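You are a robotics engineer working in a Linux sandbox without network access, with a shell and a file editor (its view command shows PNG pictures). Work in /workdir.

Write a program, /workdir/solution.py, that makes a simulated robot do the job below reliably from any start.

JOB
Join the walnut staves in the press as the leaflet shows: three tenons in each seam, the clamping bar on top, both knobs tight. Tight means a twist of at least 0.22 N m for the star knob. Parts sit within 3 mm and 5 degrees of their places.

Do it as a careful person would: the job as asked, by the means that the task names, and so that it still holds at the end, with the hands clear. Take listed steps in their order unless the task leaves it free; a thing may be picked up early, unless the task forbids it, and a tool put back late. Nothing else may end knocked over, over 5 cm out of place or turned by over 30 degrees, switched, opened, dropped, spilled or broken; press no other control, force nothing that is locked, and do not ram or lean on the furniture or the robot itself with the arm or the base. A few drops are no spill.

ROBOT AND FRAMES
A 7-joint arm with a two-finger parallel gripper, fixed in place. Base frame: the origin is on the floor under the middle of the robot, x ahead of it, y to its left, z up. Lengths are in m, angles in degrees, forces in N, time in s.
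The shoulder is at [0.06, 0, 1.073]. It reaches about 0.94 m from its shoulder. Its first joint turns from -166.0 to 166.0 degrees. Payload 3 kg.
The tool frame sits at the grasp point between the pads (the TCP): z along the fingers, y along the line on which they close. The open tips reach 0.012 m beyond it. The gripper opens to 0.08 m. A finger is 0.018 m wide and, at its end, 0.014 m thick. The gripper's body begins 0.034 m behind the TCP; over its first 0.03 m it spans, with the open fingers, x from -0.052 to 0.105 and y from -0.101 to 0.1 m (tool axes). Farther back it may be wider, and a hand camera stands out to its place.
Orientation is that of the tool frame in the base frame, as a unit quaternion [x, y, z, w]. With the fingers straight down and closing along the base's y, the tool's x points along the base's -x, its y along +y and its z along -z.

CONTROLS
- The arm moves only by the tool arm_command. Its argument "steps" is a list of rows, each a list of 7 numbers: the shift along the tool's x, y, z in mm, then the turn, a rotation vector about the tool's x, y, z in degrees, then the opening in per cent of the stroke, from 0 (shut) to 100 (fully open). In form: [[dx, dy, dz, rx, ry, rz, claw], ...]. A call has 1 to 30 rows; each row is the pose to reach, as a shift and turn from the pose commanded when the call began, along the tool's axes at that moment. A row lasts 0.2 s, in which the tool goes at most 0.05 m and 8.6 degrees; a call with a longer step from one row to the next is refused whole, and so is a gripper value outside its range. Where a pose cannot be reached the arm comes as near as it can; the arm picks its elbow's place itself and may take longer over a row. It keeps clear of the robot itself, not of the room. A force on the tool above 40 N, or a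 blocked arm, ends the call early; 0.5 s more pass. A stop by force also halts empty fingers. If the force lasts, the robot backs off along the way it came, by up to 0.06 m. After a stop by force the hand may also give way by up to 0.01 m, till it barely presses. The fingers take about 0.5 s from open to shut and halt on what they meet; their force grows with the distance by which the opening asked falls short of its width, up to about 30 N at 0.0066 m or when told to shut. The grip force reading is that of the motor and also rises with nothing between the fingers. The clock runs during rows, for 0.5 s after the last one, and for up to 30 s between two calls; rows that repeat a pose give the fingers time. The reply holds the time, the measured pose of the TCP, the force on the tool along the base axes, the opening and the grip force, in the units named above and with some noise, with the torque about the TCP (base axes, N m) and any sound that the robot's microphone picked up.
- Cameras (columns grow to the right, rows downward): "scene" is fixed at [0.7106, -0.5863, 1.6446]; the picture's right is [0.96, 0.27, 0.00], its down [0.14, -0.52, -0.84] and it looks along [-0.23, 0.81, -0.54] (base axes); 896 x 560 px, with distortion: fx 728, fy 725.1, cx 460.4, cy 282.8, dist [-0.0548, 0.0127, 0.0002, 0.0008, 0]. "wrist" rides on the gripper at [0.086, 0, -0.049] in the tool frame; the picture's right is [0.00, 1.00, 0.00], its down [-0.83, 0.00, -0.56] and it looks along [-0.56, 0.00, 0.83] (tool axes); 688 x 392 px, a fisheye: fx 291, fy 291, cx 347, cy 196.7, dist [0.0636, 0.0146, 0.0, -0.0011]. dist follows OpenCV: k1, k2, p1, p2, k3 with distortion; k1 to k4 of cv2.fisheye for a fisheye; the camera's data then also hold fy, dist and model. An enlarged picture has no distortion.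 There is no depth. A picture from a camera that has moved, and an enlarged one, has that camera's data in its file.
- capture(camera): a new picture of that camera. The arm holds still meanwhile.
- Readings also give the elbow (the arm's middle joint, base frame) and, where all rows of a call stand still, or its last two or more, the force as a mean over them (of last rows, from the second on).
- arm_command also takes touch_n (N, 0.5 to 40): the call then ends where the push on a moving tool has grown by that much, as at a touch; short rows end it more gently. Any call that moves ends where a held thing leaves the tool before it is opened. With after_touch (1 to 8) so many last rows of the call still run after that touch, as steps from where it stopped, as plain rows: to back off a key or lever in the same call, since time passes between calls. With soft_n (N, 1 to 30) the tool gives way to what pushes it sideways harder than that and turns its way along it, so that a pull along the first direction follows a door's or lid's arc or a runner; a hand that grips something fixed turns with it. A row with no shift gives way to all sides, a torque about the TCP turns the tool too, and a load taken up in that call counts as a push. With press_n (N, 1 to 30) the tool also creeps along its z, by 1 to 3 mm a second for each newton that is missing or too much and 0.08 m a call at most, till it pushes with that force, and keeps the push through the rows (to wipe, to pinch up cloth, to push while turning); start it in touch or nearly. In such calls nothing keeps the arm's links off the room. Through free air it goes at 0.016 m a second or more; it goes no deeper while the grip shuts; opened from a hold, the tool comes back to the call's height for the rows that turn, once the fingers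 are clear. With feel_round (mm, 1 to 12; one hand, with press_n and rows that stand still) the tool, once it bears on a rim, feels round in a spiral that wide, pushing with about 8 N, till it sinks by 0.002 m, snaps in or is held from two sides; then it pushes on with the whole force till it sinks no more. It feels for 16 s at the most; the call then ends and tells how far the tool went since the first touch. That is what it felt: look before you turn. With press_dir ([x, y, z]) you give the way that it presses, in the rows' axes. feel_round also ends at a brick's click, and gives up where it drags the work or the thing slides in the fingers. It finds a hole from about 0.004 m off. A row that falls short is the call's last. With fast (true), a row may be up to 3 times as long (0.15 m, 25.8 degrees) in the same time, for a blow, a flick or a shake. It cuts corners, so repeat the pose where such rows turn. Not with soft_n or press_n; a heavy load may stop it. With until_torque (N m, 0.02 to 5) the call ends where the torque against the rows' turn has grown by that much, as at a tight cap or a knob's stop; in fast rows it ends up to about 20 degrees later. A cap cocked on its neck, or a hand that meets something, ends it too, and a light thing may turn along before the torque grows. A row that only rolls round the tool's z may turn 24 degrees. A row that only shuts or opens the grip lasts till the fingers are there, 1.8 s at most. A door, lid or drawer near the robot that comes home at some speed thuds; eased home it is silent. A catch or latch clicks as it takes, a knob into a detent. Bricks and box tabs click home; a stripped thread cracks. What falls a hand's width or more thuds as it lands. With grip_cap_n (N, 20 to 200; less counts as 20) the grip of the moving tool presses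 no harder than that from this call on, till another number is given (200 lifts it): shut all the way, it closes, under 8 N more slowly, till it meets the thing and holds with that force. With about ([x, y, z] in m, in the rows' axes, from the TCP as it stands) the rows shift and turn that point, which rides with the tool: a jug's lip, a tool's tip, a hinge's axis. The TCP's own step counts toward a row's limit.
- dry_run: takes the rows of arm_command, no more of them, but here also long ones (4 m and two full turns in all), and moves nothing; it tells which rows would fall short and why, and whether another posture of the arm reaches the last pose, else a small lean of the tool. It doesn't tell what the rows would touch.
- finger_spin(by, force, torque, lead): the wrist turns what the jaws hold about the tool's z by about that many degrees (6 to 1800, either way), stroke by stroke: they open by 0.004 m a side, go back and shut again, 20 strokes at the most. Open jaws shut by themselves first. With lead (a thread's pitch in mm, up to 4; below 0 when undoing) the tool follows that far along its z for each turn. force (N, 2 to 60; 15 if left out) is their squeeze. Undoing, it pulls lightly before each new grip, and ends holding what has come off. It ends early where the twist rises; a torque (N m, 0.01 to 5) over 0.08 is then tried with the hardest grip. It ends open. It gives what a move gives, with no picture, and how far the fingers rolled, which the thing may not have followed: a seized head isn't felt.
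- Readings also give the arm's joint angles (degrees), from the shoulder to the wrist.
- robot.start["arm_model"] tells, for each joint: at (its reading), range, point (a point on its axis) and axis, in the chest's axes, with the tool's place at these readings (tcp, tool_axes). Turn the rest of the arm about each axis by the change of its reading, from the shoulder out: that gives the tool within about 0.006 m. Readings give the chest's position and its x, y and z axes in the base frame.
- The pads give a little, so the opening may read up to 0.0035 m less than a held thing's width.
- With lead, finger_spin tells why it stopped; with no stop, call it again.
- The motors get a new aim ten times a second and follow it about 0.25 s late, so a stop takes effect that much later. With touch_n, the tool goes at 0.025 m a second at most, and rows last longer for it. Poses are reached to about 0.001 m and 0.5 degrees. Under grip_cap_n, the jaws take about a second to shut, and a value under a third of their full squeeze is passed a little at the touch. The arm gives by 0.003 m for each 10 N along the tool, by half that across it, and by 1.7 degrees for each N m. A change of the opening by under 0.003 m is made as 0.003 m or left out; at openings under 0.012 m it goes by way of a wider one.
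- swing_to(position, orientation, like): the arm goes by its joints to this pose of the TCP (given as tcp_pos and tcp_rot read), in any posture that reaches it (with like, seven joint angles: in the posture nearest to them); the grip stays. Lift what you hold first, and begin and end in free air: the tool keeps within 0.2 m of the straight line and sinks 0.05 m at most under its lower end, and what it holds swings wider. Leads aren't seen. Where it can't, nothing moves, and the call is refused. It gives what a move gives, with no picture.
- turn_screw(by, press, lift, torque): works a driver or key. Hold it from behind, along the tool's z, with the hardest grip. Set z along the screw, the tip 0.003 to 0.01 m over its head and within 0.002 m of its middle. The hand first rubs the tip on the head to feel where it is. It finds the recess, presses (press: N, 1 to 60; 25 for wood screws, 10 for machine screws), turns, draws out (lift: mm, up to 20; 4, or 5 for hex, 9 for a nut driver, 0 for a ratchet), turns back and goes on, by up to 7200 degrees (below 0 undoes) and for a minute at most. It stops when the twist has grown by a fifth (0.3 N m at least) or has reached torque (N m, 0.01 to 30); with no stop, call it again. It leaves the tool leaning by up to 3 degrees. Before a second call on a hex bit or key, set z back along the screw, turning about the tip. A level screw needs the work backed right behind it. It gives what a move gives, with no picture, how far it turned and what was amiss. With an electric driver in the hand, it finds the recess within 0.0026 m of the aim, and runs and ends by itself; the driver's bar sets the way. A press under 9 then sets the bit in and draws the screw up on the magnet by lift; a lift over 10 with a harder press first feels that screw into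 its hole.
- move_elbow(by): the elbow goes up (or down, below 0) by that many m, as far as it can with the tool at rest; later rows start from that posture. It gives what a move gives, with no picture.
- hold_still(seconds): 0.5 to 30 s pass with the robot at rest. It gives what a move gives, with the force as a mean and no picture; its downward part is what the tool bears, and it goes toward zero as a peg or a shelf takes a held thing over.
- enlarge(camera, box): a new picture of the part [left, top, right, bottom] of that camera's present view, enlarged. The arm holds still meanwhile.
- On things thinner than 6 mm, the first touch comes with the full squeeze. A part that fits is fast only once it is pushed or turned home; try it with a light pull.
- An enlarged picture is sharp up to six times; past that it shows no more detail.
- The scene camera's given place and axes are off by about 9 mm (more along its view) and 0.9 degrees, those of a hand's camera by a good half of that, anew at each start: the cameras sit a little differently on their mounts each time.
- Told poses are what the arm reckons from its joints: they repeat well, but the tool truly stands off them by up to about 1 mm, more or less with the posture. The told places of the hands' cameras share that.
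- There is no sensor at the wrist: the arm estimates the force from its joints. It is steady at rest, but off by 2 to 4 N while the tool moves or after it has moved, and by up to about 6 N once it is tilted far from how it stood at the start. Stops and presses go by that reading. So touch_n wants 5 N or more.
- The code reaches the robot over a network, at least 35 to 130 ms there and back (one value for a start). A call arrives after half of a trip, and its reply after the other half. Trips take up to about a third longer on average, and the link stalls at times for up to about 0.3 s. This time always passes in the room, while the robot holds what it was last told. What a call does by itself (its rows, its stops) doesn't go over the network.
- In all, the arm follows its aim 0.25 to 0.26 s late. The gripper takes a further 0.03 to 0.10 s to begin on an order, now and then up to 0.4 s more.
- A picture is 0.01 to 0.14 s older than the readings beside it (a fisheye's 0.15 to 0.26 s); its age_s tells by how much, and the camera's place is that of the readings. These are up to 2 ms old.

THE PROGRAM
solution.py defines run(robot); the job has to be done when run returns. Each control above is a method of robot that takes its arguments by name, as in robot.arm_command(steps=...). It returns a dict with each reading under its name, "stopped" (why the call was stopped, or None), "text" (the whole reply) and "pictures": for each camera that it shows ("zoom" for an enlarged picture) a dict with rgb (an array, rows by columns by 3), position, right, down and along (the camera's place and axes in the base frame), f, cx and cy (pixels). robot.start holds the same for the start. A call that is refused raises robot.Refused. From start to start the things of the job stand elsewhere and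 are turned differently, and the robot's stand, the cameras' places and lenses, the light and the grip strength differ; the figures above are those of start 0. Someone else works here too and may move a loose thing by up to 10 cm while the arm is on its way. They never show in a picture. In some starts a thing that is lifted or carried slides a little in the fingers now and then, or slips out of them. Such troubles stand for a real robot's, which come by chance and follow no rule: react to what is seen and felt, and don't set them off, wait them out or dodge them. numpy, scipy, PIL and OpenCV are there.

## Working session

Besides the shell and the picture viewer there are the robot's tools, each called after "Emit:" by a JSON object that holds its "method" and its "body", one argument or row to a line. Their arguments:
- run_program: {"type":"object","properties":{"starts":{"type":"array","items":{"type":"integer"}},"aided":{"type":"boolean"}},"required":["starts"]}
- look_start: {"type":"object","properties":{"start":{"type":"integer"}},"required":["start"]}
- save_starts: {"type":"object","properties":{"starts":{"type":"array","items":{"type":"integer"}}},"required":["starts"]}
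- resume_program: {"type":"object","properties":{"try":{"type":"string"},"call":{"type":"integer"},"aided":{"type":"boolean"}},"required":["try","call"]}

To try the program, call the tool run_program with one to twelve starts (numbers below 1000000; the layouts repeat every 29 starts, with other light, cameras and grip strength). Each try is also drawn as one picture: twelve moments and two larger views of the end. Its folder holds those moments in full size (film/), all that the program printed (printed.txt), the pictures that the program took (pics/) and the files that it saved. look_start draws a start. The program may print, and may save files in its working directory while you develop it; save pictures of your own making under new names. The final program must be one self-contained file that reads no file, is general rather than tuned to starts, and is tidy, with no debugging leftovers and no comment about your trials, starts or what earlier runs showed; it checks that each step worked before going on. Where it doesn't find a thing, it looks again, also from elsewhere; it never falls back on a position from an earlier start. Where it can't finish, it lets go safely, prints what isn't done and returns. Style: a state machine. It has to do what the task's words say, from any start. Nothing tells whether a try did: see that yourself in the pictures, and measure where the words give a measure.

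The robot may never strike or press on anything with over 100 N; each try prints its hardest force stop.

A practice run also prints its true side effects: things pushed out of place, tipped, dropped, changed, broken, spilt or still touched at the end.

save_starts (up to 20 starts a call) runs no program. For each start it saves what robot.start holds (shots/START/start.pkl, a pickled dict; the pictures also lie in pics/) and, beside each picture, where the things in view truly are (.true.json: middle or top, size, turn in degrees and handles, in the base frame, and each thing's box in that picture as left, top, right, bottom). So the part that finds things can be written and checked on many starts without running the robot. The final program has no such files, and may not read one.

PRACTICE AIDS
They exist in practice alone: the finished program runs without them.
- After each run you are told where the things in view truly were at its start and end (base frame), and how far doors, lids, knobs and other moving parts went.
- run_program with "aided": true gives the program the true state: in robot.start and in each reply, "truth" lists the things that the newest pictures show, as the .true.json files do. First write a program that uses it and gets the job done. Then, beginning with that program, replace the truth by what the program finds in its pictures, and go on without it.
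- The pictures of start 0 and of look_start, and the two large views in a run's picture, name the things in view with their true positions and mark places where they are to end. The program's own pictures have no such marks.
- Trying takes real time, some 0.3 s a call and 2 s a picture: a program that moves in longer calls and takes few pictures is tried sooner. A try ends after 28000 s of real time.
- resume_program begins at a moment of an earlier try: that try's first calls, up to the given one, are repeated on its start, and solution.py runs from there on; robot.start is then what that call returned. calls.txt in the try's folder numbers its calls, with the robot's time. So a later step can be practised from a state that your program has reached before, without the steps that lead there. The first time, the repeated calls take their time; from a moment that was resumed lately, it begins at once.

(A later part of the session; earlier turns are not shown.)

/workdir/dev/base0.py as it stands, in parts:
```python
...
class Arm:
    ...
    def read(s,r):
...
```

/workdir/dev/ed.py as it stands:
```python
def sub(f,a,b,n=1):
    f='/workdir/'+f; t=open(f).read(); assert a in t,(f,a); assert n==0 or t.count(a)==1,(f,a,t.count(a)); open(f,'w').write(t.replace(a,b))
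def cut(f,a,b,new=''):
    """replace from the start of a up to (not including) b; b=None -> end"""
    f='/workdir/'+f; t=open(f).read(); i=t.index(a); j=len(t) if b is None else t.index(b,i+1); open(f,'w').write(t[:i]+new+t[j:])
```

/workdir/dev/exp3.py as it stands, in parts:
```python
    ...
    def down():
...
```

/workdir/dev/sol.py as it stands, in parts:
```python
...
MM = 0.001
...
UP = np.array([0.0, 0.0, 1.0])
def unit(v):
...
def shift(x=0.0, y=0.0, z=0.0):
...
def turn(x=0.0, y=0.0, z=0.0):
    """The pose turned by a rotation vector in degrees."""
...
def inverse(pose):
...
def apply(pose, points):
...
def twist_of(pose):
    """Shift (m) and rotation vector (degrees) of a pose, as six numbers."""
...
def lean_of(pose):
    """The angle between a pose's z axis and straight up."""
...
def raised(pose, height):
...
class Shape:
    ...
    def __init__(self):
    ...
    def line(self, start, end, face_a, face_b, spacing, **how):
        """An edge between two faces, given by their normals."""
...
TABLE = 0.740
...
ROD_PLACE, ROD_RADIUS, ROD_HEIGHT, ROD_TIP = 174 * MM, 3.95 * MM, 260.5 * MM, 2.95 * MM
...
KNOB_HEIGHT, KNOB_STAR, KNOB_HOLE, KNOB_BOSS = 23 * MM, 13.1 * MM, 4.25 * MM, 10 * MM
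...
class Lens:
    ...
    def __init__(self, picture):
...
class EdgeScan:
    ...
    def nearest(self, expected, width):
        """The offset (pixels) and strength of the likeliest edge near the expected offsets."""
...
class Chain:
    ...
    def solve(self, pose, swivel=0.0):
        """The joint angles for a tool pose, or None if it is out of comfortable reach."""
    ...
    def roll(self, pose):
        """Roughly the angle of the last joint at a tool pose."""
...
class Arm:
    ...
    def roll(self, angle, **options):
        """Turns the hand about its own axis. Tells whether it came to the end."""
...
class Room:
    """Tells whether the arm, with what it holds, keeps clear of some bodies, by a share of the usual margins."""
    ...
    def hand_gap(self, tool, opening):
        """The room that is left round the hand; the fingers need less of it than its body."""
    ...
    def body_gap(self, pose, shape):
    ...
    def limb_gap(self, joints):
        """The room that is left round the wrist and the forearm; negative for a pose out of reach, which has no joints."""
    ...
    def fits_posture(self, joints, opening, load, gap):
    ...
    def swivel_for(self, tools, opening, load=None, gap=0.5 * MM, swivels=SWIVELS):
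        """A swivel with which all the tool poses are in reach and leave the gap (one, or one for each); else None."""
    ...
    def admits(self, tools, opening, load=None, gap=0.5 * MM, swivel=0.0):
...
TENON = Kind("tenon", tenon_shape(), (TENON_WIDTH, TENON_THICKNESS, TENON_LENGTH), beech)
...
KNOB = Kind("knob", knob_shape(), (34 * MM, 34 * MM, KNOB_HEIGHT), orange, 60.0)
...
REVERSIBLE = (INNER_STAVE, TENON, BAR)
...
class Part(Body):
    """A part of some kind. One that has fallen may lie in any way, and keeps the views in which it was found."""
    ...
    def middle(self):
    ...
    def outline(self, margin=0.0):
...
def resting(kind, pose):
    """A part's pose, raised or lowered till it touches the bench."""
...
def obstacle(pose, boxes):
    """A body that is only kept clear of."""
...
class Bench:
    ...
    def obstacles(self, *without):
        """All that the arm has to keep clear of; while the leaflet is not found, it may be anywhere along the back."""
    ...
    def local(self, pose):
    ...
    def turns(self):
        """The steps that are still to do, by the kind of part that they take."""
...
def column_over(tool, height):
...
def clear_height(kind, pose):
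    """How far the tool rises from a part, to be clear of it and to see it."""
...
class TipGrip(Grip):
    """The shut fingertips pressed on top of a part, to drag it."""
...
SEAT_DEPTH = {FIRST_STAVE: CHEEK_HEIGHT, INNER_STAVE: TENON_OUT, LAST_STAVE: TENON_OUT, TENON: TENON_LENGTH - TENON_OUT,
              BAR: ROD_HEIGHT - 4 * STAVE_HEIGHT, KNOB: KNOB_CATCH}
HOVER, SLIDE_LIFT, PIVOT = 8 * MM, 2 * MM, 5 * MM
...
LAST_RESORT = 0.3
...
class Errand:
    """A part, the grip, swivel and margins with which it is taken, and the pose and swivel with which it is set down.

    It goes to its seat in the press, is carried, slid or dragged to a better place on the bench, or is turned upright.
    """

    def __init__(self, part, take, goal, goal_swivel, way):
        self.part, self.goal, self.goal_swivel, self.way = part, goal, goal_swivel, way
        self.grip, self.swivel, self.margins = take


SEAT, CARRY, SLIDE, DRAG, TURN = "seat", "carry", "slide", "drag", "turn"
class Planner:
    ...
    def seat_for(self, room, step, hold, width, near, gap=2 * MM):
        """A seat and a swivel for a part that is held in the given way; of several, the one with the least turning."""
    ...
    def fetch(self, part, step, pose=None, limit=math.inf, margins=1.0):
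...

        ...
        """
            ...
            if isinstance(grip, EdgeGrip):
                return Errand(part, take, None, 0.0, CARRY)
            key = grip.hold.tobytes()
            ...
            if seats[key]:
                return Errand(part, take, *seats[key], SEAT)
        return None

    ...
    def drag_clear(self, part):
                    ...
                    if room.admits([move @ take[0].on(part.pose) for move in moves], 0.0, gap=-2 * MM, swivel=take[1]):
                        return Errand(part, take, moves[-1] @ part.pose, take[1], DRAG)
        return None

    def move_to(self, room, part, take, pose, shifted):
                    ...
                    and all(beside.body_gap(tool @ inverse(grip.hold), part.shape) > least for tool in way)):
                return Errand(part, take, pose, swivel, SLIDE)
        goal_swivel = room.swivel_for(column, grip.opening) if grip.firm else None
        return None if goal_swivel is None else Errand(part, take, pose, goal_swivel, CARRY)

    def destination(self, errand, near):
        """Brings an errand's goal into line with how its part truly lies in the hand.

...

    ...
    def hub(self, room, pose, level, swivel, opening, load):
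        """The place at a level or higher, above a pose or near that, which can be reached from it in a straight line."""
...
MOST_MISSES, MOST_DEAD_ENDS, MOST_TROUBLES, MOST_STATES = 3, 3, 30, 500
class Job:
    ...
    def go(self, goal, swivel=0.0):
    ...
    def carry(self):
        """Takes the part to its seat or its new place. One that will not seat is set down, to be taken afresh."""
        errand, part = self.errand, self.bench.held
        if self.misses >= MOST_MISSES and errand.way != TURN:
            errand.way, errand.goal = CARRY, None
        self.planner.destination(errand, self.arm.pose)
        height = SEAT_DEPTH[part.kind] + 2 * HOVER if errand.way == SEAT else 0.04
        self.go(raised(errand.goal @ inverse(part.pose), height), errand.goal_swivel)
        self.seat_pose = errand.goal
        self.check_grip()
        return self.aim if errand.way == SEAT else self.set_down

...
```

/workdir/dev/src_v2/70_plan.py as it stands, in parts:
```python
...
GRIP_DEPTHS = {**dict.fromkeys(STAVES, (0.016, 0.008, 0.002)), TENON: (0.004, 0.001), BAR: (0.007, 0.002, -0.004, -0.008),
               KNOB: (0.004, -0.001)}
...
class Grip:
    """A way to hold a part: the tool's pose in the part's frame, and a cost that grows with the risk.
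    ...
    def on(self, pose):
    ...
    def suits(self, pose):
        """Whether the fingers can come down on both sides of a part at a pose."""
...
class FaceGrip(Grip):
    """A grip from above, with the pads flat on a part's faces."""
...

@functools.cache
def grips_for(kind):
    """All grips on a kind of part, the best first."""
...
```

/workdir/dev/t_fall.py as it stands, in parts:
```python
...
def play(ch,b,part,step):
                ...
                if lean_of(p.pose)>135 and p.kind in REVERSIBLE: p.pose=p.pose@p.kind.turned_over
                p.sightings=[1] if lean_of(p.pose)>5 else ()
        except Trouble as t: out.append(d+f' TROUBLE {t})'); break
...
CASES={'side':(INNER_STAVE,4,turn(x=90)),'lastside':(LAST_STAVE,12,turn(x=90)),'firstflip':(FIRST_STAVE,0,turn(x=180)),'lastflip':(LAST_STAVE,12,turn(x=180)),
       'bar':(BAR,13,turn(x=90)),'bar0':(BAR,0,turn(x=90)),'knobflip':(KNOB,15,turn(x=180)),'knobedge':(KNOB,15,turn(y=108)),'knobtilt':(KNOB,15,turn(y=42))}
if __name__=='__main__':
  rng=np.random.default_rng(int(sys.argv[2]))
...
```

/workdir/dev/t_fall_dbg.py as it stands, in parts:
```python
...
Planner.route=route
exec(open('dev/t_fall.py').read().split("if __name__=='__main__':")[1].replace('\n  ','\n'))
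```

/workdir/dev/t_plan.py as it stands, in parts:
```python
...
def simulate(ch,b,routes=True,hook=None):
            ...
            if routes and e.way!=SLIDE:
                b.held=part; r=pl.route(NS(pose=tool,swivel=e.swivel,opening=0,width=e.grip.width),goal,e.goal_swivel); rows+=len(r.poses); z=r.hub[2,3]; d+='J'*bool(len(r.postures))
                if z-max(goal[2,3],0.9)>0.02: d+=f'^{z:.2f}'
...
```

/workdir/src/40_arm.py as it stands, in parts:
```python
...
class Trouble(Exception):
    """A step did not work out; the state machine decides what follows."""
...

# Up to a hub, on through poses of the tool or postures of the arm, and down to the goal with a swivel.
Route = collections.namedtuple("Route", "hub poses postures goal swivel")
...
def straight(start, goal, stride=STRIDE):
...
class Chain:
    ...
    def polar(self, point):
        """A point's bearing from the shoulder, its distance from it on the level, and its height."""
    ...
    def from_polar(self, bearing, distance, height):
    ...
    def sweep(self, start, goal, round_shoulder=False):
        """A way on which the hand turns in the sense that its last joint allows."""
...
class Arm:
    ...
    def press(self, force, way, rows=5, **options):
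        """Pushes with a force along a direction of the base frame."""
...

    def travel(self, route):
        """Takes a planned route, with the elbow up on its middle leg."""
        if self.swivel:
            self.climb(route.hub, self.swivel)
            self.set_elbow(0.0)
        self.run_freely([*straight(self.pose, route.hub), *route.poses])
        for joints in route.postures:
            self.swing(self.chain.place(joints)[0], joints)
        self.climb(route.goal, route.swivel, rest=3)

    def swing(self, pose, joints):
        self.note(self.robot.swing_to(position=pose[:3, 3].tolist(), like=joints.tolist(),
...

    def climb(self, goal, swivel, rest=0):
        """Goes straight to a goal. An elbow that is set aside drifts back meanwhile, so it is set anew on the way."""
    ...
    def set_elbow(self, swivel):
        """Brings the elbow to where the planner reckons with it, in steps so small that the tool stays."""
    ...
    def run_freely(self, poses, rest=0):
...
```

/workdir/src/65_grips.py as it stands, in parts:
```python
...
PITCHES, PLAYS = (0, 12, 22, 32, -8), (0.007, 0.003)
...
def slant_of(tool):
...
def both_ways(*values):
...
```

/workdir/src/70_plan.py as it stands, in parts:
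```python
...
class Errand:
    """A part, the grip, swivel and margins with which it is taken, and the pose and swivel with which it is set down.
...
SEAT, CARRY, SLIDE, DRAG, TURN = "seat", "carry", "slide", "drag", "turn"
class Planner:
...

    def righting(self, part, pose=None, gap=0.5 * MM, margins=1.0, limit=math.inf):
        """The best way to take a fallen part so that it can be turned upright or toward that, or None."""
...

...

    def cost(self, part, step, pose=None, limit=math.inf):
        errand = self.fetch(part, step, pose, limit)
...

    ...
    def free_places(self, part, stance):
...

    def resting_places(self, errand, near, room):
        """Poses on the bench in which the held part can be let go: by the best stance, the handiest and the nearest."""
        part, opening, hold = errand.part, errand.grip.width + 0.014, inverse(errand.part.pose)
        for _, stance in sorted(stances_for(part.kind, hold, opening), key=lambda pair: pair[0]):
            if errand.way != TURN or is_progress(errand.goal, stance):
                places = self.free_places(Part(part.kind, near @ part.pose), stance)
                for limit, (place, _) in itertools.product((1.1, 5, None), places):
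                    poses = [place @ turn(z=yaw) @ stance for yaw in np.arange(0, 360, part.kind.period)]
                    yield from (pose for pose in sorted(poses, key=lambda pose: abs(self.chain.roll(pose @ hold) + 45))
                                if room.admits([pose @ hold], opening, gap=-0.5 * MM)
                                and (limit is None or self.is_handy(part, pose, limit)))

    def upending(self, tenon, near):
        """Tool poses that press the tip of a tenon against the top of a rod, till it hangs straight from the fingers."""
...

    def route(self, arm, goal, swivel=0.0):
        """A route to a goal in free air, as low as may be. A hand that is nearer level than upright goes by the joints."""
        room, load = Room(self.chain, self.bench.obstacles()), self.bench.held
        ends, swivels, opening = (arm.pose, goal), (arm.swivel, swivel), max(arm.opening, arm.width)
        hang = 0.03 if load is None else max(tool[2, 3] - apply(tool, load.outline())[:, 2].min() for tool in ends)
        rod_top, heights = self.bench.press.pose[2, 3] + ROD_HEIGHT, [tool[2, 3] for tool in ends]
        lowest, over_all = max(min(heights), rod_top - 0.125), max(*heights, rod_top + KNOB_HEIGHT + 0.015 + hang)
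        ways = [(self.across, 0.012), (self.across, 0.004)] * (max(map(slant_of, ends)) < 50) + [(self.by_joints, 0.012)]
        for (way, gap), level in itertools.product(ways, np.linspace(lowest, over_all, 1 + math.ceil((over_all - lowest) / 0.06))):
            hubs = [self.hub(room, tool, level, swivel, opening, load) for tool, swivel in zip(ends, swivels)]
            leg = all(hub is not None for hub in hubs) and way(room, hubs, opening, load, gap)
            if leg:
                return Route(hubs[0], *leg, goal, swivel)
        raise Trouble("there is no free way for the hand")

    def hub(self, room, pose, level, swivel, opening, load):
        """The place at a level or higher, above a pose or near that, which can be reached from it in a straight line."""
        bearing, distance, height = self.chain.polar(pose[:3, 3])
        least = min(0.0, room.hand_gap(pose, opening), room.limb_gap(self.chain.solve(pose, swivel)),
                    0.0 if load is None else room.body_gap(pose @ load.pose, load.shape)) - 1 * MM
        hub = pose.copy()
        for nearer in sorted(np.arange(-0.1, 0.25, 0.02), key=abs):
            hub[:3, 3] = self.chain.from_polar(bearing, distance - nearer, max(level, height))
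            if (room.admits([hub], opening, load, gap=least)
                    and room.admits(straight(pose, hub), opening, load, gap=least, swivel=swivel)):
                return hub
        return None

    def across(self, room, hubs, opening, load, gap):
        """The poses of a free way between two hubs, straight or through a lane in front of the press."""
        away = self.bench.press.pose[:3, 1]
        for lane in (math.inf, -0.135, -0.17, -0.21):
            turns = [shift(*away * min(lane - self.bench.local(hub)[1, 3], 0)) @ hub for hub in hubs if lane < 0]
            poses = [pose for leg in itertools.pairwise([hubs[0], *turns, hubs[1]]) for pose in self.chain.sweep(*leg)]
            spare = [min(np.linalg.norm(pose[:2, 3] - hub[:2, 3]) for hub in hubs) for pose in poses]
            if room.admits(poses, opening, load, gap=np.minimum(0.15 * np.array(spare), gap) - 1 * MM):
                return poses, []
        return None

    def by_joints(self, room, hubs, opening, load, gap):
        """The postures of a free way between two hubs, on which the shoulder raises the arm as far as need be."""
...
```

```bash
cd /workdir; PYTHONPATH=dev python3 - <<'P'
from ed import *
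cut('src/65_grips.py','@functools.cache\ndef stances(kind):',None,'''def grips_to_right(kind, pose):
    """How many grips it takes to right a part: one from its end, or a knob's edge, and two from its side or its top."""
    if lean_of(pose) < 30 or kind in REVERSIBLE and lean_of(pose) > 150:
        return 0
    return 1 if (abs(pose[2, 0]) > 0.7 if kind.is_long else lean_of(pose) < 120) else 2


@functools.cache
def stances(kind):
    """The poses on the bench in which a part may be let go, each with a cost and the pose into which it then settles."""
    leans = (0, 12, 24, 90, 100, 108) if kind is KNOB else (0, 180) if kind in REVERSIBLE else (0,)
    leans += (90,) * kind.is_long
    return [(lean % 180 / 5, *(resting(kind, turn(y=angle) @ turn(z=spin) @ inverse(kind.centre))
                               for angle in (lean, 90 * round(lean / 90))))
            for lean in leans for spin in range(0, 360, 30 if kind is KNOB else 180) if lean % 180 or not spin]


def stances_for(kind, hold, opening):
    """The stances in which the hand can let go of a part that it holds in some way, the best first."""
    bench = Room(None, [obstacle(shift(z=TABLE), [((-1, -1, -1), (1, 1, 0))])])
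    usable = [(cost + (slant_of(tool) / 40) ** 2, stance, settled) for cost, stance, settled in stances(kind)
              if abs((tool := stance @ hold)[2, 1]) < 0.3 and slant_of(tool) < FaceGrip.steepest
              and bench.hand_gap(tool, opening) > 0]
    return sorted(usable, key=lambda entry: entry[0])


@functools.cache
def turnings(kind):
    """The grips on a fallen part, each with a cost and the number of grips that it takes after it to right the part."""
    if kind is KNOB:
        choices = itertools.product([0], [0.007], range(0, 360, 30), range(-100, 101, 10), [0], PLAYS, (0, 180))
    else:
        choices = itertools.product(both_ways(0.035, 0.07), GRIP_DEPTHS[kind][:3], (0, 180), PITCHES, both_ways(13, 27),
                                    PLAYS, range(0, 360, 90))
    grips = filter(Grip.spares_part, (FaceGrip(kind, *choice) for choice in choices))
    return [(grip, grip.risk + cost, grips_to_right(kind, settled)) for grip in grips
            for cost, _, settled in stances_for(kind, grip.hold, grip.opening)[:1]]
''')
cut('src/70_plan.py','    def righting(self','    def cost(self','''    def righting(self, part, pose=None, margins=1.0, limit=math.inf):
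        """The best way to take a fallen part so that it can be turned upright or toward that, or None."""
        pose = part.pose if pose is None else pose
        needed = grips_to_right(part.kind, pose)
        costs = {grip: cost + (slant_of(grip.on(pose)) / 40) ** 2 for grip, cost, left in turnings(part.kind)
                 if grip.risk < limit and left < max(needed, 1) and grip.suits(pose)}
        for take in self.takes(self.bench.obstacles(part), pose, sorted(costs, key=costs.get), margins=margins):
            return Errand(part, take, pose, take[1], TURN)
        return None

    def is_handy(self, part, pose, limit):
        """Whether a grip that costs less than the limit will get a part on from a pose."""
        if part.kind is not TENON and grips_to_right(part.kind, pose):
            return self.righting(part, pose, limit=limit)
        pose = pose @ part.kind.turned_over if lean_of(pose) > 150 else pose
        return self.fetch(part, self.bench.turns()[part.kind][0], raised(pose, 2.5 * MM * (part.kind is TENON)), limit)

''')
cut('src/70_plan.py','    def resting_places(self','    def upending(','''    def resting_places(self, errand, near, room):
        """Poses on the bench in which the held part can be let go: by the best stance, the handiest and the nearest."""
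        part, opening, hold = errand.part, errand.grip.width + 0.014, inverse(errand.part.pose)
        for _, stance, settled in stances_for(part.kind, hold, opening):
            places = self.free_places(Part(part.kind, near @ part.pose), stance)
            for limit, (place, _) in itertools.product((1.3, 6, None), places):
                turned = [place @ turn(z=yaw) for yaw in range(0, 360, 60 if part.kind is KNOB else 180)]
                for place in sorted(turned, key=lambda place: abs(self.chain.roll(place @ stance @ hold) + 45)):
                    if (room.admits([place @ stance @ hold], opening, gap=-0.5 * MM)
                            and (limit is None or self.is_handy(part, place @ settled, limit))):
                        yield place @ stance

''')
sub('src/70_plan.py','''        lowest, over_all = max(min(heights), rod_top - 0.125), max(*heights, rod_top + KNOB_HEIGHT + 0.015 + hang)
        ways = [(self.across, 0.012), (self.across, 0.004)] * (max(map(slant_of, ends)) < 50) + [(self.by_joints, 0.012)]
        for (way, gap), level in itertools.product(ways, np.linspace(lowest, over_all, 1 + math.ceil((over_all - lowest) / 0.06))):
''','''        lowest, over_all = max(min(heights), rod_top - 0.125), max(*heights, rod_top + KNOB_HEIGHT + 0.015 + hang)
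        levels = np.linspace(lowest, over_all, 1 + math.ceil((over_all - lowest) / 0.06))
        ways = [(self.across, gap, level) for gap in (0.012, 0.004) for level in levels if max(map(slant_of, ends)) < 50]
        ways += [(self.by_joints, 0.012, level) for level in np.arange(lowest, over_all + 0.2, 0.05)]
        for way, gap, level in ways:
''')
sub('dev/t_fall.py',"                p.sightings=[1]","                if p.kind is KNOB: l=lean_of(p.pose); ax=unit(np.cross(UP,p.pose[:3,2])); m=shift(*p.middle()[:3,3]); p.pose=resting(KNOB,m@turn(*ax*(90*round(l/90)-l))@inverse(m)@p.pose) if l>1 else p.pose\n                p.sightings=[1]")
sub('dev/t_fall.py',"turn(y=108)","turn(y=90)@turn(z=30)"); sub('dev/t_fall.py',"turn(y=42)","turn(y=54)@turn(z=30)")
P
./build.sh; grep -n is_progress src/*
(timeout 560 python3 dev/t_fall.py side,lastside,firstflip,lastflip 1 3 > /tmp/f1.txt 2>&1 &); timeout 560 python3 dev/t_fall.py bar,bar0,knobflip,knobedge,knobtilt 2 3 > /tmp/f2.txt 2>&1; sleep 5; cat /tmp/f1.txt /tmp/f2.txt
```

```text
side 14 [325, 148, -6]l90 gap33 turn(inn sl22 r1.3 m1.0 sl68 [338, 153, 132]l90 2s) turn(inn sl68 r0.0 m1.0 TROUBLE there is no free way for the hand)
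side 12 [-281, -55, -6]l90 gap36 carry(kno sl14 r2.2 m1.0 sl12 [-160, -200, 5]l0 9s) seat(inn sl0 r0.0 m1.0 sl0 [0, 0, 112]l0 5s) ok
side 21 [-124, 100, -6]l90 gap8 drag(inn sl15 r8.0 m0.3 [-102, 82, -6]l90 1s) turn(inn sl12 r4.3 m1.0 sl78 [-80, 218, 132]l90 1s) turn(inn sl68 r1.0 m1.0 sl22 [-80, 130, -18]l180 1s) seat(inn sl0 r0.0 m1.0 sl0 [0, 0, 112]l0 0s) ok
lastside 12 [407, -155, -6]l90 gap2 turn(las sl22 r3.3 m1.0 sl68 [452, 100, 132]l90 3s) turn(las sl78 r1.0 m1.0 sl12 [445, 120, 38]l0 0s) seat(las sl0 r0.0 m1.0 sl0 [0, 0, 224]l0 4s) ok
lastside 3 [154, 135, -6]l90 gap32 turn(las sl8 r3.3 m1.0 sl82 [280, -168, 132]l90 1s) turn(las sl68 r0.0 m1.0 sl22 [280, -200, 38]l0 0s) seat(las sl0 r0.0 m1.0 sl0 [0, 0, 224]l0 3s) ok
lastside 27 [-419, -40, -6]l90 gap44 turn(las sl22 r1.3 m1.0 sl68 [-452, 40, 132]l90 1s) turn(las sl68 r0.0 m1.0 sl22 [-450, -12, 38]l0 0s) seat(las sl0 r1.0 m1.0 sl0 [0, 0, 224]l0 0s) ok
firstflip 7 [418, 51, 10]l180 gap8 turn(fir sl22 r0.0 m1.0 sl68 [132, 130, 132]l90 2s) turn(fir sl68 r0.0 m1.0 sl22 [200, 199, 38]l0 1s) ok
firstflip 4 [-136, 97, 10]l180 gap4 turn(fir sl22 r1.9 m1.0 sl68 [92, 130, 132]l90 0s) turn(fir sl90 r0.0 m1.0 sl0 [120, 210, 38]l0 0s) seat(fir sl0 r0.0 m1.0 sl0 [0, 0, 56]l0 0s) ok
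firstflip 27 [68, 186, 10]l180 gap34 turn(fir sl22 r0.0 m1.0 sl68 [31, 211, 132]l90 1s) STUCK
lastflip 24 [-397, 49, 10]l180 gap46 turn(las sl22 r1.0 m1.0 sl68 [480, -112, 132]l90 1s) turn(las sl90 r0.0 m1.0 sl0 [480, -80, 38]l0 0s) seat(las sl0 r0.0 m1.0 sl0 [0, 0, 224]l0 0s) ok
lastflip 0 [281, 191, 10]l180 gap17 turn(las sl25 r4.5 m1.0 sl68 [332, -80, 132]l90 1s) turn(las sl68 r0.0 m1.0 sl22 [300, -80, 38]l0 0s) seat(las sl0 r0.0 m1.0 sl0 [0, 0, 224]l0 0s) ok
lastflip 26 [402, 184, 10]l180 gap65 turn(las sl22 r0.0 m1.0 sl68 [-308, -140, 132]l90 1s) turn(las sl82 r1.3 m1.0 sl8 [-280, -80, 38]l0 0s) seat(las sl0 r0.0 m1.0 sl0 [0, 0, 224]l0 0s) ok
bar 7 [296, -11, -2]l90 gap8 turn(bar sl22 r1.0 m1.0 sl68 [229, -140, 177]l90 5s) seat(bar sl90 r0.0 m1.0 sl0 [0, 0, 246]l0 0s) ok
bar 3 [239, -49, -2]l90 gap22 turn(bar sl22 r1.0 m1.0 sl68 [196, -129, 177]l90 1s) seat(bar sl90 r0.0 m1.0 sl0 [0, 0, 246]l0 0s) ok
bar 22 [-406, -56, -2]l90 gap57 turn(bar sl22 r0.0 m1.0 sl68 [-399, -125, 177]l90 0s) seat(bar sl90 r2.6 m1.0 sl0 [0, 0, 246]l0 1s) ok
bar0 15 [369, 184, -2]l90 gap44 turn(bar sl22 r0.0 m1.0 sl68 [398, 180, 177]l90 3s) turn(bar sl58 r0.8 m1.0 sl32 [391, 194, 4]l0 0s) ok
bar0 21 [95, 186, -2]l90 gap51 turn(bar sl22 r0.0 m1.0 sl68 [188, 243, 177]l90 3s) turn(bar sl78 r0.0 m1.0 sl12 [147, 216, 4]l0 1s) ok
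bar0 27 [421, 176, -2]l90 gap48 turn(bar sl25 r2.6 m1.0 sl68 [469, 130, 177]l90 2s) turn(bar sl82 r0.0 m1.0 sl8 [520, 40, 4]l0 1s) ok
knobflip 28 [-372, -23, -7]l180 gap140 turn(kno sl50 r-0.5 m1.0 sl22 [-322, -17, 1]l108 2s) turn(kno sl20 r-0.5 m1.0 sl46 [-310, -18, 7]l24 0s) seat(kno sl0 r0.0 m1.0 sl0 [174, 0, 276]l0 0s) ok
knobflip 11 [-233, -156, -7]l180 gap81 turn(kno sl50 r-0.5 m1.0 sl22 [-207, -153, 1]l108 0s) turn(kno sl20 r-0.5 m1.0 sl46 [-191, -146, 7]l24 0s) seat(kno sl0 r0.0 m1.0 sl0 [174, 0, 276]l0 0s) ok
knobflip 17 [62, 183, -7]l180 gap109 STUCK
knobedge 18 [-209, -111, 1]l90 gap33 turn(kno sl50 r0.7 m1.0 sl16 [-224, -129, 7]l24 0s) seat(kno sl0 r0.0 m1.0 sl0 [174, 0, 276]l0 0s) ok
knobedge 21 [-312, -2, 1]l90 gap79 turn(kno sl20 r0.7 m1.0 sl46 [-288, -5, 7]l24 0s) seat(kno sl0 r0.0 m1.0 sl0 [174, 0, 276]l0 0s) ok
knobedge 2 [-6, 164, 1]l90 gap100 drag(kno sl12 r7.8 m0.3 [273, 152, 1]l90 8s) turn(kno sl50 r0.7 m1.0 TROUBLE there is no free way for the hand)
knobtilt 24 [-437, 111, -3]l54 gap28 STUCK
knobtilt 23 [367, -106, -3]l54 gap11 turn(kno sl34 r0.7 m1.0 TROUBLE there is no free way for the hand)
knobtilt 11 [-236, -188, -3]l54 gap113 seat(kno sl54 r1.2 m1.0 sl0 [174, 0, 276]l0 0s) ok
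```

```bash
cd /workdir; cat > dev/t_fall_dbg.py <<'P'
import t_fall, traceback
from t_fall import *
orig=Planner.route
def J(ch,p,s=0): j=ch.solve(p,s); return None if j is None else np.round(j).astype(int).tolist()
def route(self,arm,goal,swivel=0.0):
    try: return orig(self,arm,goal,swivel)
    except Trouble:
        b=self.bench; ch=self.chain
        print('   FAIL held',b.held is not None,'from',np.round(mm(twist_of(b.local(arm.pose)))),'sw',arm.swivel,J(ch,arm.pose,arm.swivel),'\n        to',np.round(mm(twist_of(b.local(goal)))),'sw',swivel,J(ch,goal,swivel))
        room=Room(ch,b.obstacles()); op=max(arm.opening,arm.width)
        for lv in (0.9,1.0,1.1,1.2,1.3):
            ends=[self.hub(room,p,lv,s,op,b.held) for p,s in ((arm.pose,arm.swivel),(goal,swivel))]
            msg=[e is not None for e in ends]
            if all(msg):
                f,l=map(ch.solve,ends); msg=str(np.round(f))+str(np.round(l))+''.join('h' if room.hand_gap(ch.place(j)[0],op)<0.012 else 'l' if room.limb_gap(j)<0.012 else '.' for j in np.linspace(f,l,20))
            print('      ',lv,msg)
        raise
Planner.route=route
od=Planner.drag_clear
def dc(self,part):
    r=od(self,part)
    if not r:
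        choices = itertools.product(both_ways(0.2, 0.4) if part.kind.is_long else [0], (0, 15, 30, -12), range(0, 360, 15))
        grips = sorted((TipGrip(part, *choice) for choice in choices), key=lambda grip: grip.cost)
        takes=list(self.takes(self.bench.obstacles(part), part.pose, grips, margins=LAST_RESORT))
        print('   NODRAG takes',len(takes),[(round(t[0].cost,1),t[1]) for t in takes[:8]])
    return r
Planner.drag_clear=dc
exec(open('dev/t_fall.py').read().split("if __name__=='__main__':")[1].replace('\n  ','\n'))
P
(timeout 560 python3 dev/t_fall_dbg.py side,lastside,firstflip 1 3 > /tmp/f1.txt 2>&1 &); timeout 560 python3 dev/t_fall_dbg.py bar,bar0,knobflip,knobedge,knobtilt 2 3 > /tmp/f2.txt 2>&1;  cat /tmp/f1.txt /tmp/f2.txt | grep -v ' ok$' | cut -c1-200
```

```text
   FAIL held False from [364. 144. 372. -76.  91.  51.] sw -25.0 [50, 15, -25, 105, 123, 13, -122] 
        to [353. 150. 372.  10. 112.  -7.] sw -50.0 [74, 41, -50, 82, -40, 71, 102]
       0.9 [False, True]
       1.0 [False, True]
       1.1 [False, True]
       1.2 [False, True]
       1.3 [False, True]
side 14 [325, 148, -6]l90 gap33 turn(inn sl22 r1.3 m1.0 sl68 [338, 153, 132]l90 2s) turn(inn sl68 r0.0 m1.0 TROUBLE there is no free way for the hand)
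   NODRAG takes 214 [(7.0, 0.0), (7.0, 0.0), (7.0, 0.0), (7.0, 0.0), (7.0, 0.0), (7.0, 0.0), (7.0, 0.0), (7.0, 0.0)]
   NODRAG takes 214 [(7.0, 0.0), (7.0, 0.0), (7.0, 0.0), (7.0, 0.0), (7.0, 0.0), (7.0, 0.0), (7.0, 0.0), (7.0, 0.0)]
   NODRAG takes 0 []
   NODRAG takes 0 []
   NODRAG takes 0 []
firstflip 27 [68, 186, 10]l180 gap34 turn(fir sl22 r0.0 m1.0 sl68 [31, 211, 132]l90 1s) STUCK
   NODRAG takes 0 []
knobflip 17 [62, 183, -7]l180 gap109 STUCK
   FAIL held False from [269. 159.  93. 161.  67. -17.] sw 0.0 [30, 48, 0, 78, 7, 65, -153] 
        to [ 273.  159.   70. -102.  -94.  -48.] sw 50.0 [-20, 62, 50, 99, -142, 14, -87]
       0.9 [True, False]
       1.0 [True, False]
       1.1 [True, False]
       1.2 [True, False]
       1.3 [True, False]
knobedge 2 [-6, 164, 1]l90 gap100 drag(kno sl12 r7.8 m0.3 [273, 152, 1]l90 9s) turn(kno sl50 r0.7 m1.0 TROUBLE there is no free way for the hand)
   NODRAG takes 0 []
knobtilt 24 [-437, 111, -3]l54 gap28 STUCK
   FAIL held False from [  -0. -100.  350.  180.    0.   -0.] sw 0 [55, 4, 0, 108, 0, 68, -80] 
        to [ 367. -110.   67. -121.  -97.  -37.] sw 50.0 [-38, 52, 50, 117, -108, 15, -118]
       0.9 [True, False]
       1.0 [True, False]
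       1.1 [True, False]
       1.2 [True, False]
       1.3 [True, False]
knobtilt 23 [367, -106, -3]l54 gap11 turn(kno sl34 r0.7 m1.0 TROUBLE there is no free way for the hand)
```

```bash
cd /workdir; PYTHONPATH=dev python3 - <<'P'
from ed import *
cut('src/70_plan.py','    def route(self, arm',None,'''    def route(self, arm, goal, swivel=0.0):
        """A route to a goal in free air, as low as may be. A hand that is nearer level than upright goes by the joints."""
        room, load = Room(self.chain, self.bench.obstacles()), self.bench.held
        ends, swivels, opening = (arm.pose, goal), (arm.swivel, swivel), max(arm.opening, arm.width)
        hang = 0.03 if load is None else max(tool[2, 3] - apply(tool, load.outline())[:, 2].min() for tool in ends)
        rod_top, heights = self.bench.press.pose[2, 3] + ROD_HEIGHT, [tool[2, 3] for tool in ends]
        lowest, over_all = max(min(heights), rod_top - 0.125), max(*heights, rod_top + KNOB_HEIGHT + 0.015 + hang)
        levels = np.linspace(lowest, over_all, 1 + math.ceil((over_all - lowest) / 0.06))
        for gap, level in itertools.product((0.012, 0.004) if max(map(slant_of, ends)) < 50 else (), levels):
            hubs = [self.hub(room, tool, level, (aside, 0.0), opening) for tool, aside in zip(ends, swivels)]
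            poses = all(hub is not None for hub in hubs) and self.across(room, hubs, opening, gap)
            if poses:
                return Route(hubs[0], poses, [], goal, swivel)
        for level in np.arange(lowest, over_all + 0.2, 0.05):
            hubs = [self.hub(room, tool, level, (aside, aside), opening) for tool, aside in zip(ends, swivels)]
            postures = all(hub is not None for hub in hubs) and self.by_joints(room, *map(self.chain.solve, hubs, swivels), opening)
            if postures:
                return Route(hubs[0], [], postures, goal, swivel)
        raise Trouble("there is no free way for the hand")

    def hub(self, room, pose, level, swivels, opening):
        """The place at a level or higher, above a pose or near that, which can be reached from it in a straight line.

        The first swivel is kept on the way, the second one is taken there.
        """
        (bearing, distance, height), load = self.chain.polar(pose[:3, 3]), self.bench.held
        least = min(0.0, room.hand_gap(pose, opening), room.limb_gap(self.chain.solve(pose, swivels[0])),
                    0.0 if load is None else room.body_gap(pose @ load.pose, load.shape)) - 1 * MM
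        hub = pose.copy()
        for nearer in sorted(np.arange(-0.1, 0.25, 0.02), key=abs):
            hub[:3, 3] = self.chain.from_polar(bearing, distance - nearer, max(level, height))
            if (room.admits([hub], opening, load, max(least, -0.01), swivels[1])
                    and room.admits(straight(pose, hub), opening, load, least, swivels[0])):
                return hub
        return None

    def across(self, room, hubs, opening, gap):
        """The poses of a free way between two hubs, straight or through a lane in front of the press."""
        away = self.bench.press.pose[:3, 1]
        for lane in (math.inf, -0.135, -0.17, -0.21):
            turns = [shift(*away * min(lane - self.bench.local(hub)[1, 3], 0)) @ hub for hub in hubs if lane < 0]
            poses = [pose for leg in itertools.pairwise([hubs[0], *turns, hubs[1]]) for pose in self.chain.sweep(*leg)]
            spare = [min(np.linalg.norm(pose[:2, 3] - hub[:2, 3]) for hub in hubs) for pose in poses]
            if room.admits(poses, opening, self.bench.held, np.minimum(0.15 * np.array(spare), gap) - 1 * MM):
                return poses
        return None

    def by_joints(self, room, first, last, opening):
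        """The postures of a free way from one to another, on which the shoulder raises the arm as far as need be."""
        shares = np.linspace(0, 1, 1 + 5 * max(3, math.ceil(np.abs(last - first).max() / 25)))[:, None]
        for rise in (0, 12, 24, 36, 48):
            postures = first + (last - first) * shares - rise * np.sin(np.pi * shares) * np.eye(7)[1]
            if all(room.fits_posture(joints, opening, self.bench.held, 0.012) for joints in postures):
                return list(postures[::5])
        return None
''')
cut('src/40_arm.py','    def travel(self, route):','    def swing(','''    def travel(self, route):
        if self.swivel:
            self.climb(route.hub, self.swivel)
            if route.poses:
                self.set_elbow(0.0)
        self.run_freely([*straight(self.pose, route.hub), *route.poses])
        for joints in route.postures:
            self.swing(self.chain.place(joints)[0], joints)
        self.climb(route.goal, route.swivel, rest=3)

''')
sub('src/40_arm.py','# Up to a hub, on through poses of the tool or postures of the arm, and down to the goal with a swivel.','# Up to a hub; on through poses of the tool, with the elbow up, or through postures; down to the goal with a swivel.')
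sub('dev/t_fall_dbg.py',"self.hub(room,p,lv,s,op,b.held)","self.hub(room,p,lv,(s,s),op)")
sub('dev/t_fall_dbg.py',"f,l=map(ch.solve,ends)","f,l=map(ch.solve,ends,(arm.swivel,swivel))")
sub('dev/t_plan.py',"d+='J'*bool(len(r.postures))","d+='J'*bool(len(r.postures)); y=min([b.local(p)[1,3] for p in r.poses]+[0]); d+=f'y{y*100:.0f}'*bool(y<-0.16)")
P
./build.sh
(timeout 560 python3 dev/t_fall_dbg.py side,lastside,firstflip,lastflip 5 5 > /tmp/f1.txt 2>&1 &); timeout 560 python3 dev/t_fall_dbg.py bar,bar0,knobflip,knobedge,knobtilt 6 5 > /tmp/f2.txt 2>&1;  cat /tmp/f1.txt /tmp/f2.txt | grep -c ' ok$';  cat /tmp/f1.txt /tmp/f2.txt | grep -v ' ok$' | cut -c1-200
```

```text
36
   NODRAG takes 41 [(7.8, 0.0), (7.8, 0.0), (8.0, 0.0), (8.0, 0.0), (8.0, 0.0), (8.0, 0.0), (8.0, 0.0), (8.0, 0.0)]
   NODRAG takes 93 [(7.0, 0.0), (7.0, 0.0), (7.0, 0.0), (7.0, 0.0), (7.0, 0.0), (7.8, 25.0), (7.8, 25.0), (7.8, 25.0)]
   NODRAG takes 0 []
   NODRAG takes 0 []
   NODRAG takes 0 []
   NODRAG takes 0 []
bar 9 [-354, 144, -2]l90 gap68 STUCK
   NODRAG takes 25 [(9.0, 25.0), (9.0, 25.0), (9.0, 25.0), (10.0, 0.0), (10.0, 0.0), (10.0, 0.0), (10.0, 0.0), (11.0, 0.0)]
   NODRAG takes 25 [(9.0, 25.0), (9.0, 25.0), (9.0, 25.0), (10.0, 0.0), (10.0, 0.0), (10.0, 0.0), (10.0, 0.0), (11.0, 0.0)]
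   NODRAG takes 2 [(13.0, -70.0), (13.0, -25.0)]
   FAIL held True from [265.  75.  28. 158.  64. -28.] sw -50.0 [67, 60, -50, 91, 53, 76, -181] 
        to [ 236. -112.   44. -146.  -39.  -71.] sw 0.0 [37, 17, 0, 150, -118, 45, -15]
       0.9 [  66.   46.  -50.   93.   41.   81. -175.][  35.   -3.    0.  156. -107.   39.  -33.]....llllllllllhhhhh.
       1.0 [True, False]
       1.1 [True, False]
       1.2 [True, False]
       1.3 [True, False]
knobflip 2 [265, 75, -7]l180 gap44 turn(kno sl20 r0.7 m1.0 TROUBLE there is no free way for the hand)
   NODRAG takes 0 []
knobflip 23 [-9, 115, -7]l180 gap40 STUCK
   NODRAG takes 0 []
knobedge 8 [-146, 106, 1]l90 gap30 STUCK
   NODRAG takes 0 []
knobtilt 3 [-32, 197, -3]l54 gap89 STUCK
   NODRAG takes 0 []
knobtilt 13 [-444, 122, -3]l54 gap9 STUCK
```

```bash
cd /workdir; PYTHONPATH=dev python3 - <<'P'
from ed import *
cut('src/70_plan.py','    def destination(self','    def resting_places(','''    def delivery(self, errand, arm):
        """Brings an errand's goal into line with how its part truly lies in the hand, and gives the route to above it.

        A part that cannot be seated so goes to a free place, if possible to one from which it is easily taken.
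        """
        part, width = errand.part, errand.grip.width
        room, hold = Room(self.chain, self.bench.obstacles()), inverse(part.pose)
        if errand.way == SEAT:
            errand.goal, swivel = self.seat_for(room, len(self.bench.built), hold, width, arm.pose, gap=0.0) or (None, None)
            route = swivel is not None and self.route(arm, raised(errand.goal @ hold, SEAT_DEPTH[part.kind] + 2 * HOVER), swivel)
            if route:
                return route
            errand.way, errand.goal = CARRY, None
        planned, others = [errand.goal] * (errand.goal is not None), self.resting_places(errand, arm.pose, room)
        for pose in itertools.islice(itertools.chain(planned, others), 100):
            swivel = room.swivel_for(column_over(pose @ hold, clear_height(part.kind, pose)), width + 0.014, gap=-0.5 * MM)
            route = swivel is not None and self.route(arm, raised(pose @ hold, 0.04), swivel)
            if route:
                errand.goal = pose
                return route
        raise Trouble(f"there is no place for the {part.kind.name}")

''')
sub('src/70_plan.py','''        raise Trouble("there is no free way for the hand")

    def hub''','''        return None

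    def hub''')
sub('src/70_plan.py','"""A route to a goal in free air, as low as may be. A hand that is nearer level than upright goes by the joints."""','"""The lowest route to a goal in free air, or None. A hand that is nearer level than upright goes by the joints."""')
sub('src/40_arm.py','''    def travel(self, route):
''','''    def travel(self, route):
        if not route:
            raise Trouble("there is no free way for the hand")
''')
sub('src/80_job.py','''        errand, part = self.errand, self.bench.held
        if self.misses >= MOST_MISSES and errand.way != TURN:
            errand.way, errand.goal = CARRY, None
        self.planner.destination(errand, self.arm.pose)
        height = SEAT_DEPTH[part.kind] + 2 * HOVER if errand.way == SEAT else 0.04
        self.go(raised(errand.goal @ inverse(part.pose), height), errand.goal_swivel)
        self.seat_pose = errand.goal
''','''        errand = self.errand
        if self.misses >= MOST_MISSES and errand.way != TURN:
            errand.way, errand.goal = CARRY, None
        self.arm.travel(self.planner.delivery(errand, self.arm))
        self.seat_pose = errand.goal
''')
sub('src/70_plan.py',"return Errand(part, take, pose, take[1], TURN)","return Errand(part, take, None, TURN)")
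sub('src/70_plan.py','''    """A part, the grip, swivel and margins with which it is taken, and the pose and swivel with which it is set down.
''','''    """A part, the grip, swivel and margins with which it is taken, and the pose that it is to have, if that is settled.
''')
sub('src/70_plan.py','''    def __init__(self, part, take, goal, goal_swivel, way):
        self.part, self.goal, self.goal_swivel, self.way = part, goal, goal_swivel, way
''','''    def __init__(self, part, take, goal, way):
        self.part, self.goal, self.way = part, goal, way
''')
sub('src/70_plan.py',"Errand(part, take, None, 0.0, CARRY)","Errand(part, take, None, CARRY)")
sub('src/70_plan.py',"Errand(part, take, *seats[key], SEAT)","Errand(part, take, seats[key][0], SEAT)")
sub('src/70_plan.py',"Errand(part, take, moves[-1] @ part.pose, take[1], DRAG)","Errand(part, take, moves[-1] @ part.pose, DRAG)")
sub('src/70_plan.py',"Errand(part, take, pose, swivel, SLIDE)","Errand(part, take, pose, SLIDE)")
sub('src/70_plan.py','''        goal_swivel = room.swivel_for(column, grip.opening) if grip.firm else None
        return None if goal_swivel is None else Errand(part, take, pose, goal_swivel, CARRY)
''','''        return Errand(part, take, pose, CARRY) if grip.firm and room.swivel_for(column, grip.opening) is not None else None
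''')
P
grep -n "goal_swivel\|destination" src/*.py dev/*.py | grep -v "^dev/sol.py" | cut -c1-150; grep -n "1100\|3600" dev/rec.py
```

```text
dev/devrun.py:29:    if not isinstance(g,FaceGrip): return f'{e.way} {type(g).__name__} at {loc(e.part.pose)} tool {loc(g.on(e.part.pose))} tilt {180-
dev/devrun.py:30:    return f'{e.way} {e.part.kind.name} at {loc(e.part.pose)} o{g.hold[0,3]*1000:.0f} d{-g.hold[2,3]*1000:.0f} p{tw[4]:.0f} l{twist_o
dev/t_fall.py:21:                if e.way!=SLIDE: pl.destination(e,tool)
dev/t_fall.py:23:                if e.way!=SLIDE: pl.route(NS(pose=tool,swivel=e.swivel,opening=0,width=g.width),goal,e.goal_swivel)
dev/t_fall.py:24:                d+=f' sl{slant_of(goal):.0f} '+L6(b,e.goal); sw=e.goal_swivel
dev/t_flat.py:22:                t.pose=shift(0,0,0.004)@turn(x=180)@turn(z=90); pl.destination(e,tools[-1]); r+=str(mm(twist_of(b.local(e.goal))).rou
dev/t_plan.py:22:    d+=''.join(x)+'k'*bool(abs(g.width-GRIP_WIDTH[e.part.kind])>1e-4)+f's{e.swivel:.0f}'*bool(e.swivel)+f'S{e.goal_swivel:.0f}'*bool(
dev/t_plan.py:39:                b.held=part; r=pl.route(NS(pose=tool,swivel=e.swivel,opening=0,width=e.grip.width),goal,e.goal_swivel); rows+=len(r.p
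dev/t_plan.py:44:        b.held=None; sw=e.goal_swivel; part.pose=e.goal; (b.built if e.way==SEAT else b.loose).append(part); tool=raised(e.goal@e.gri
8:            if len(s.calls)>1100 or t-s.t0>3600: print('CALL LIMIT'); raise SystemExit
```

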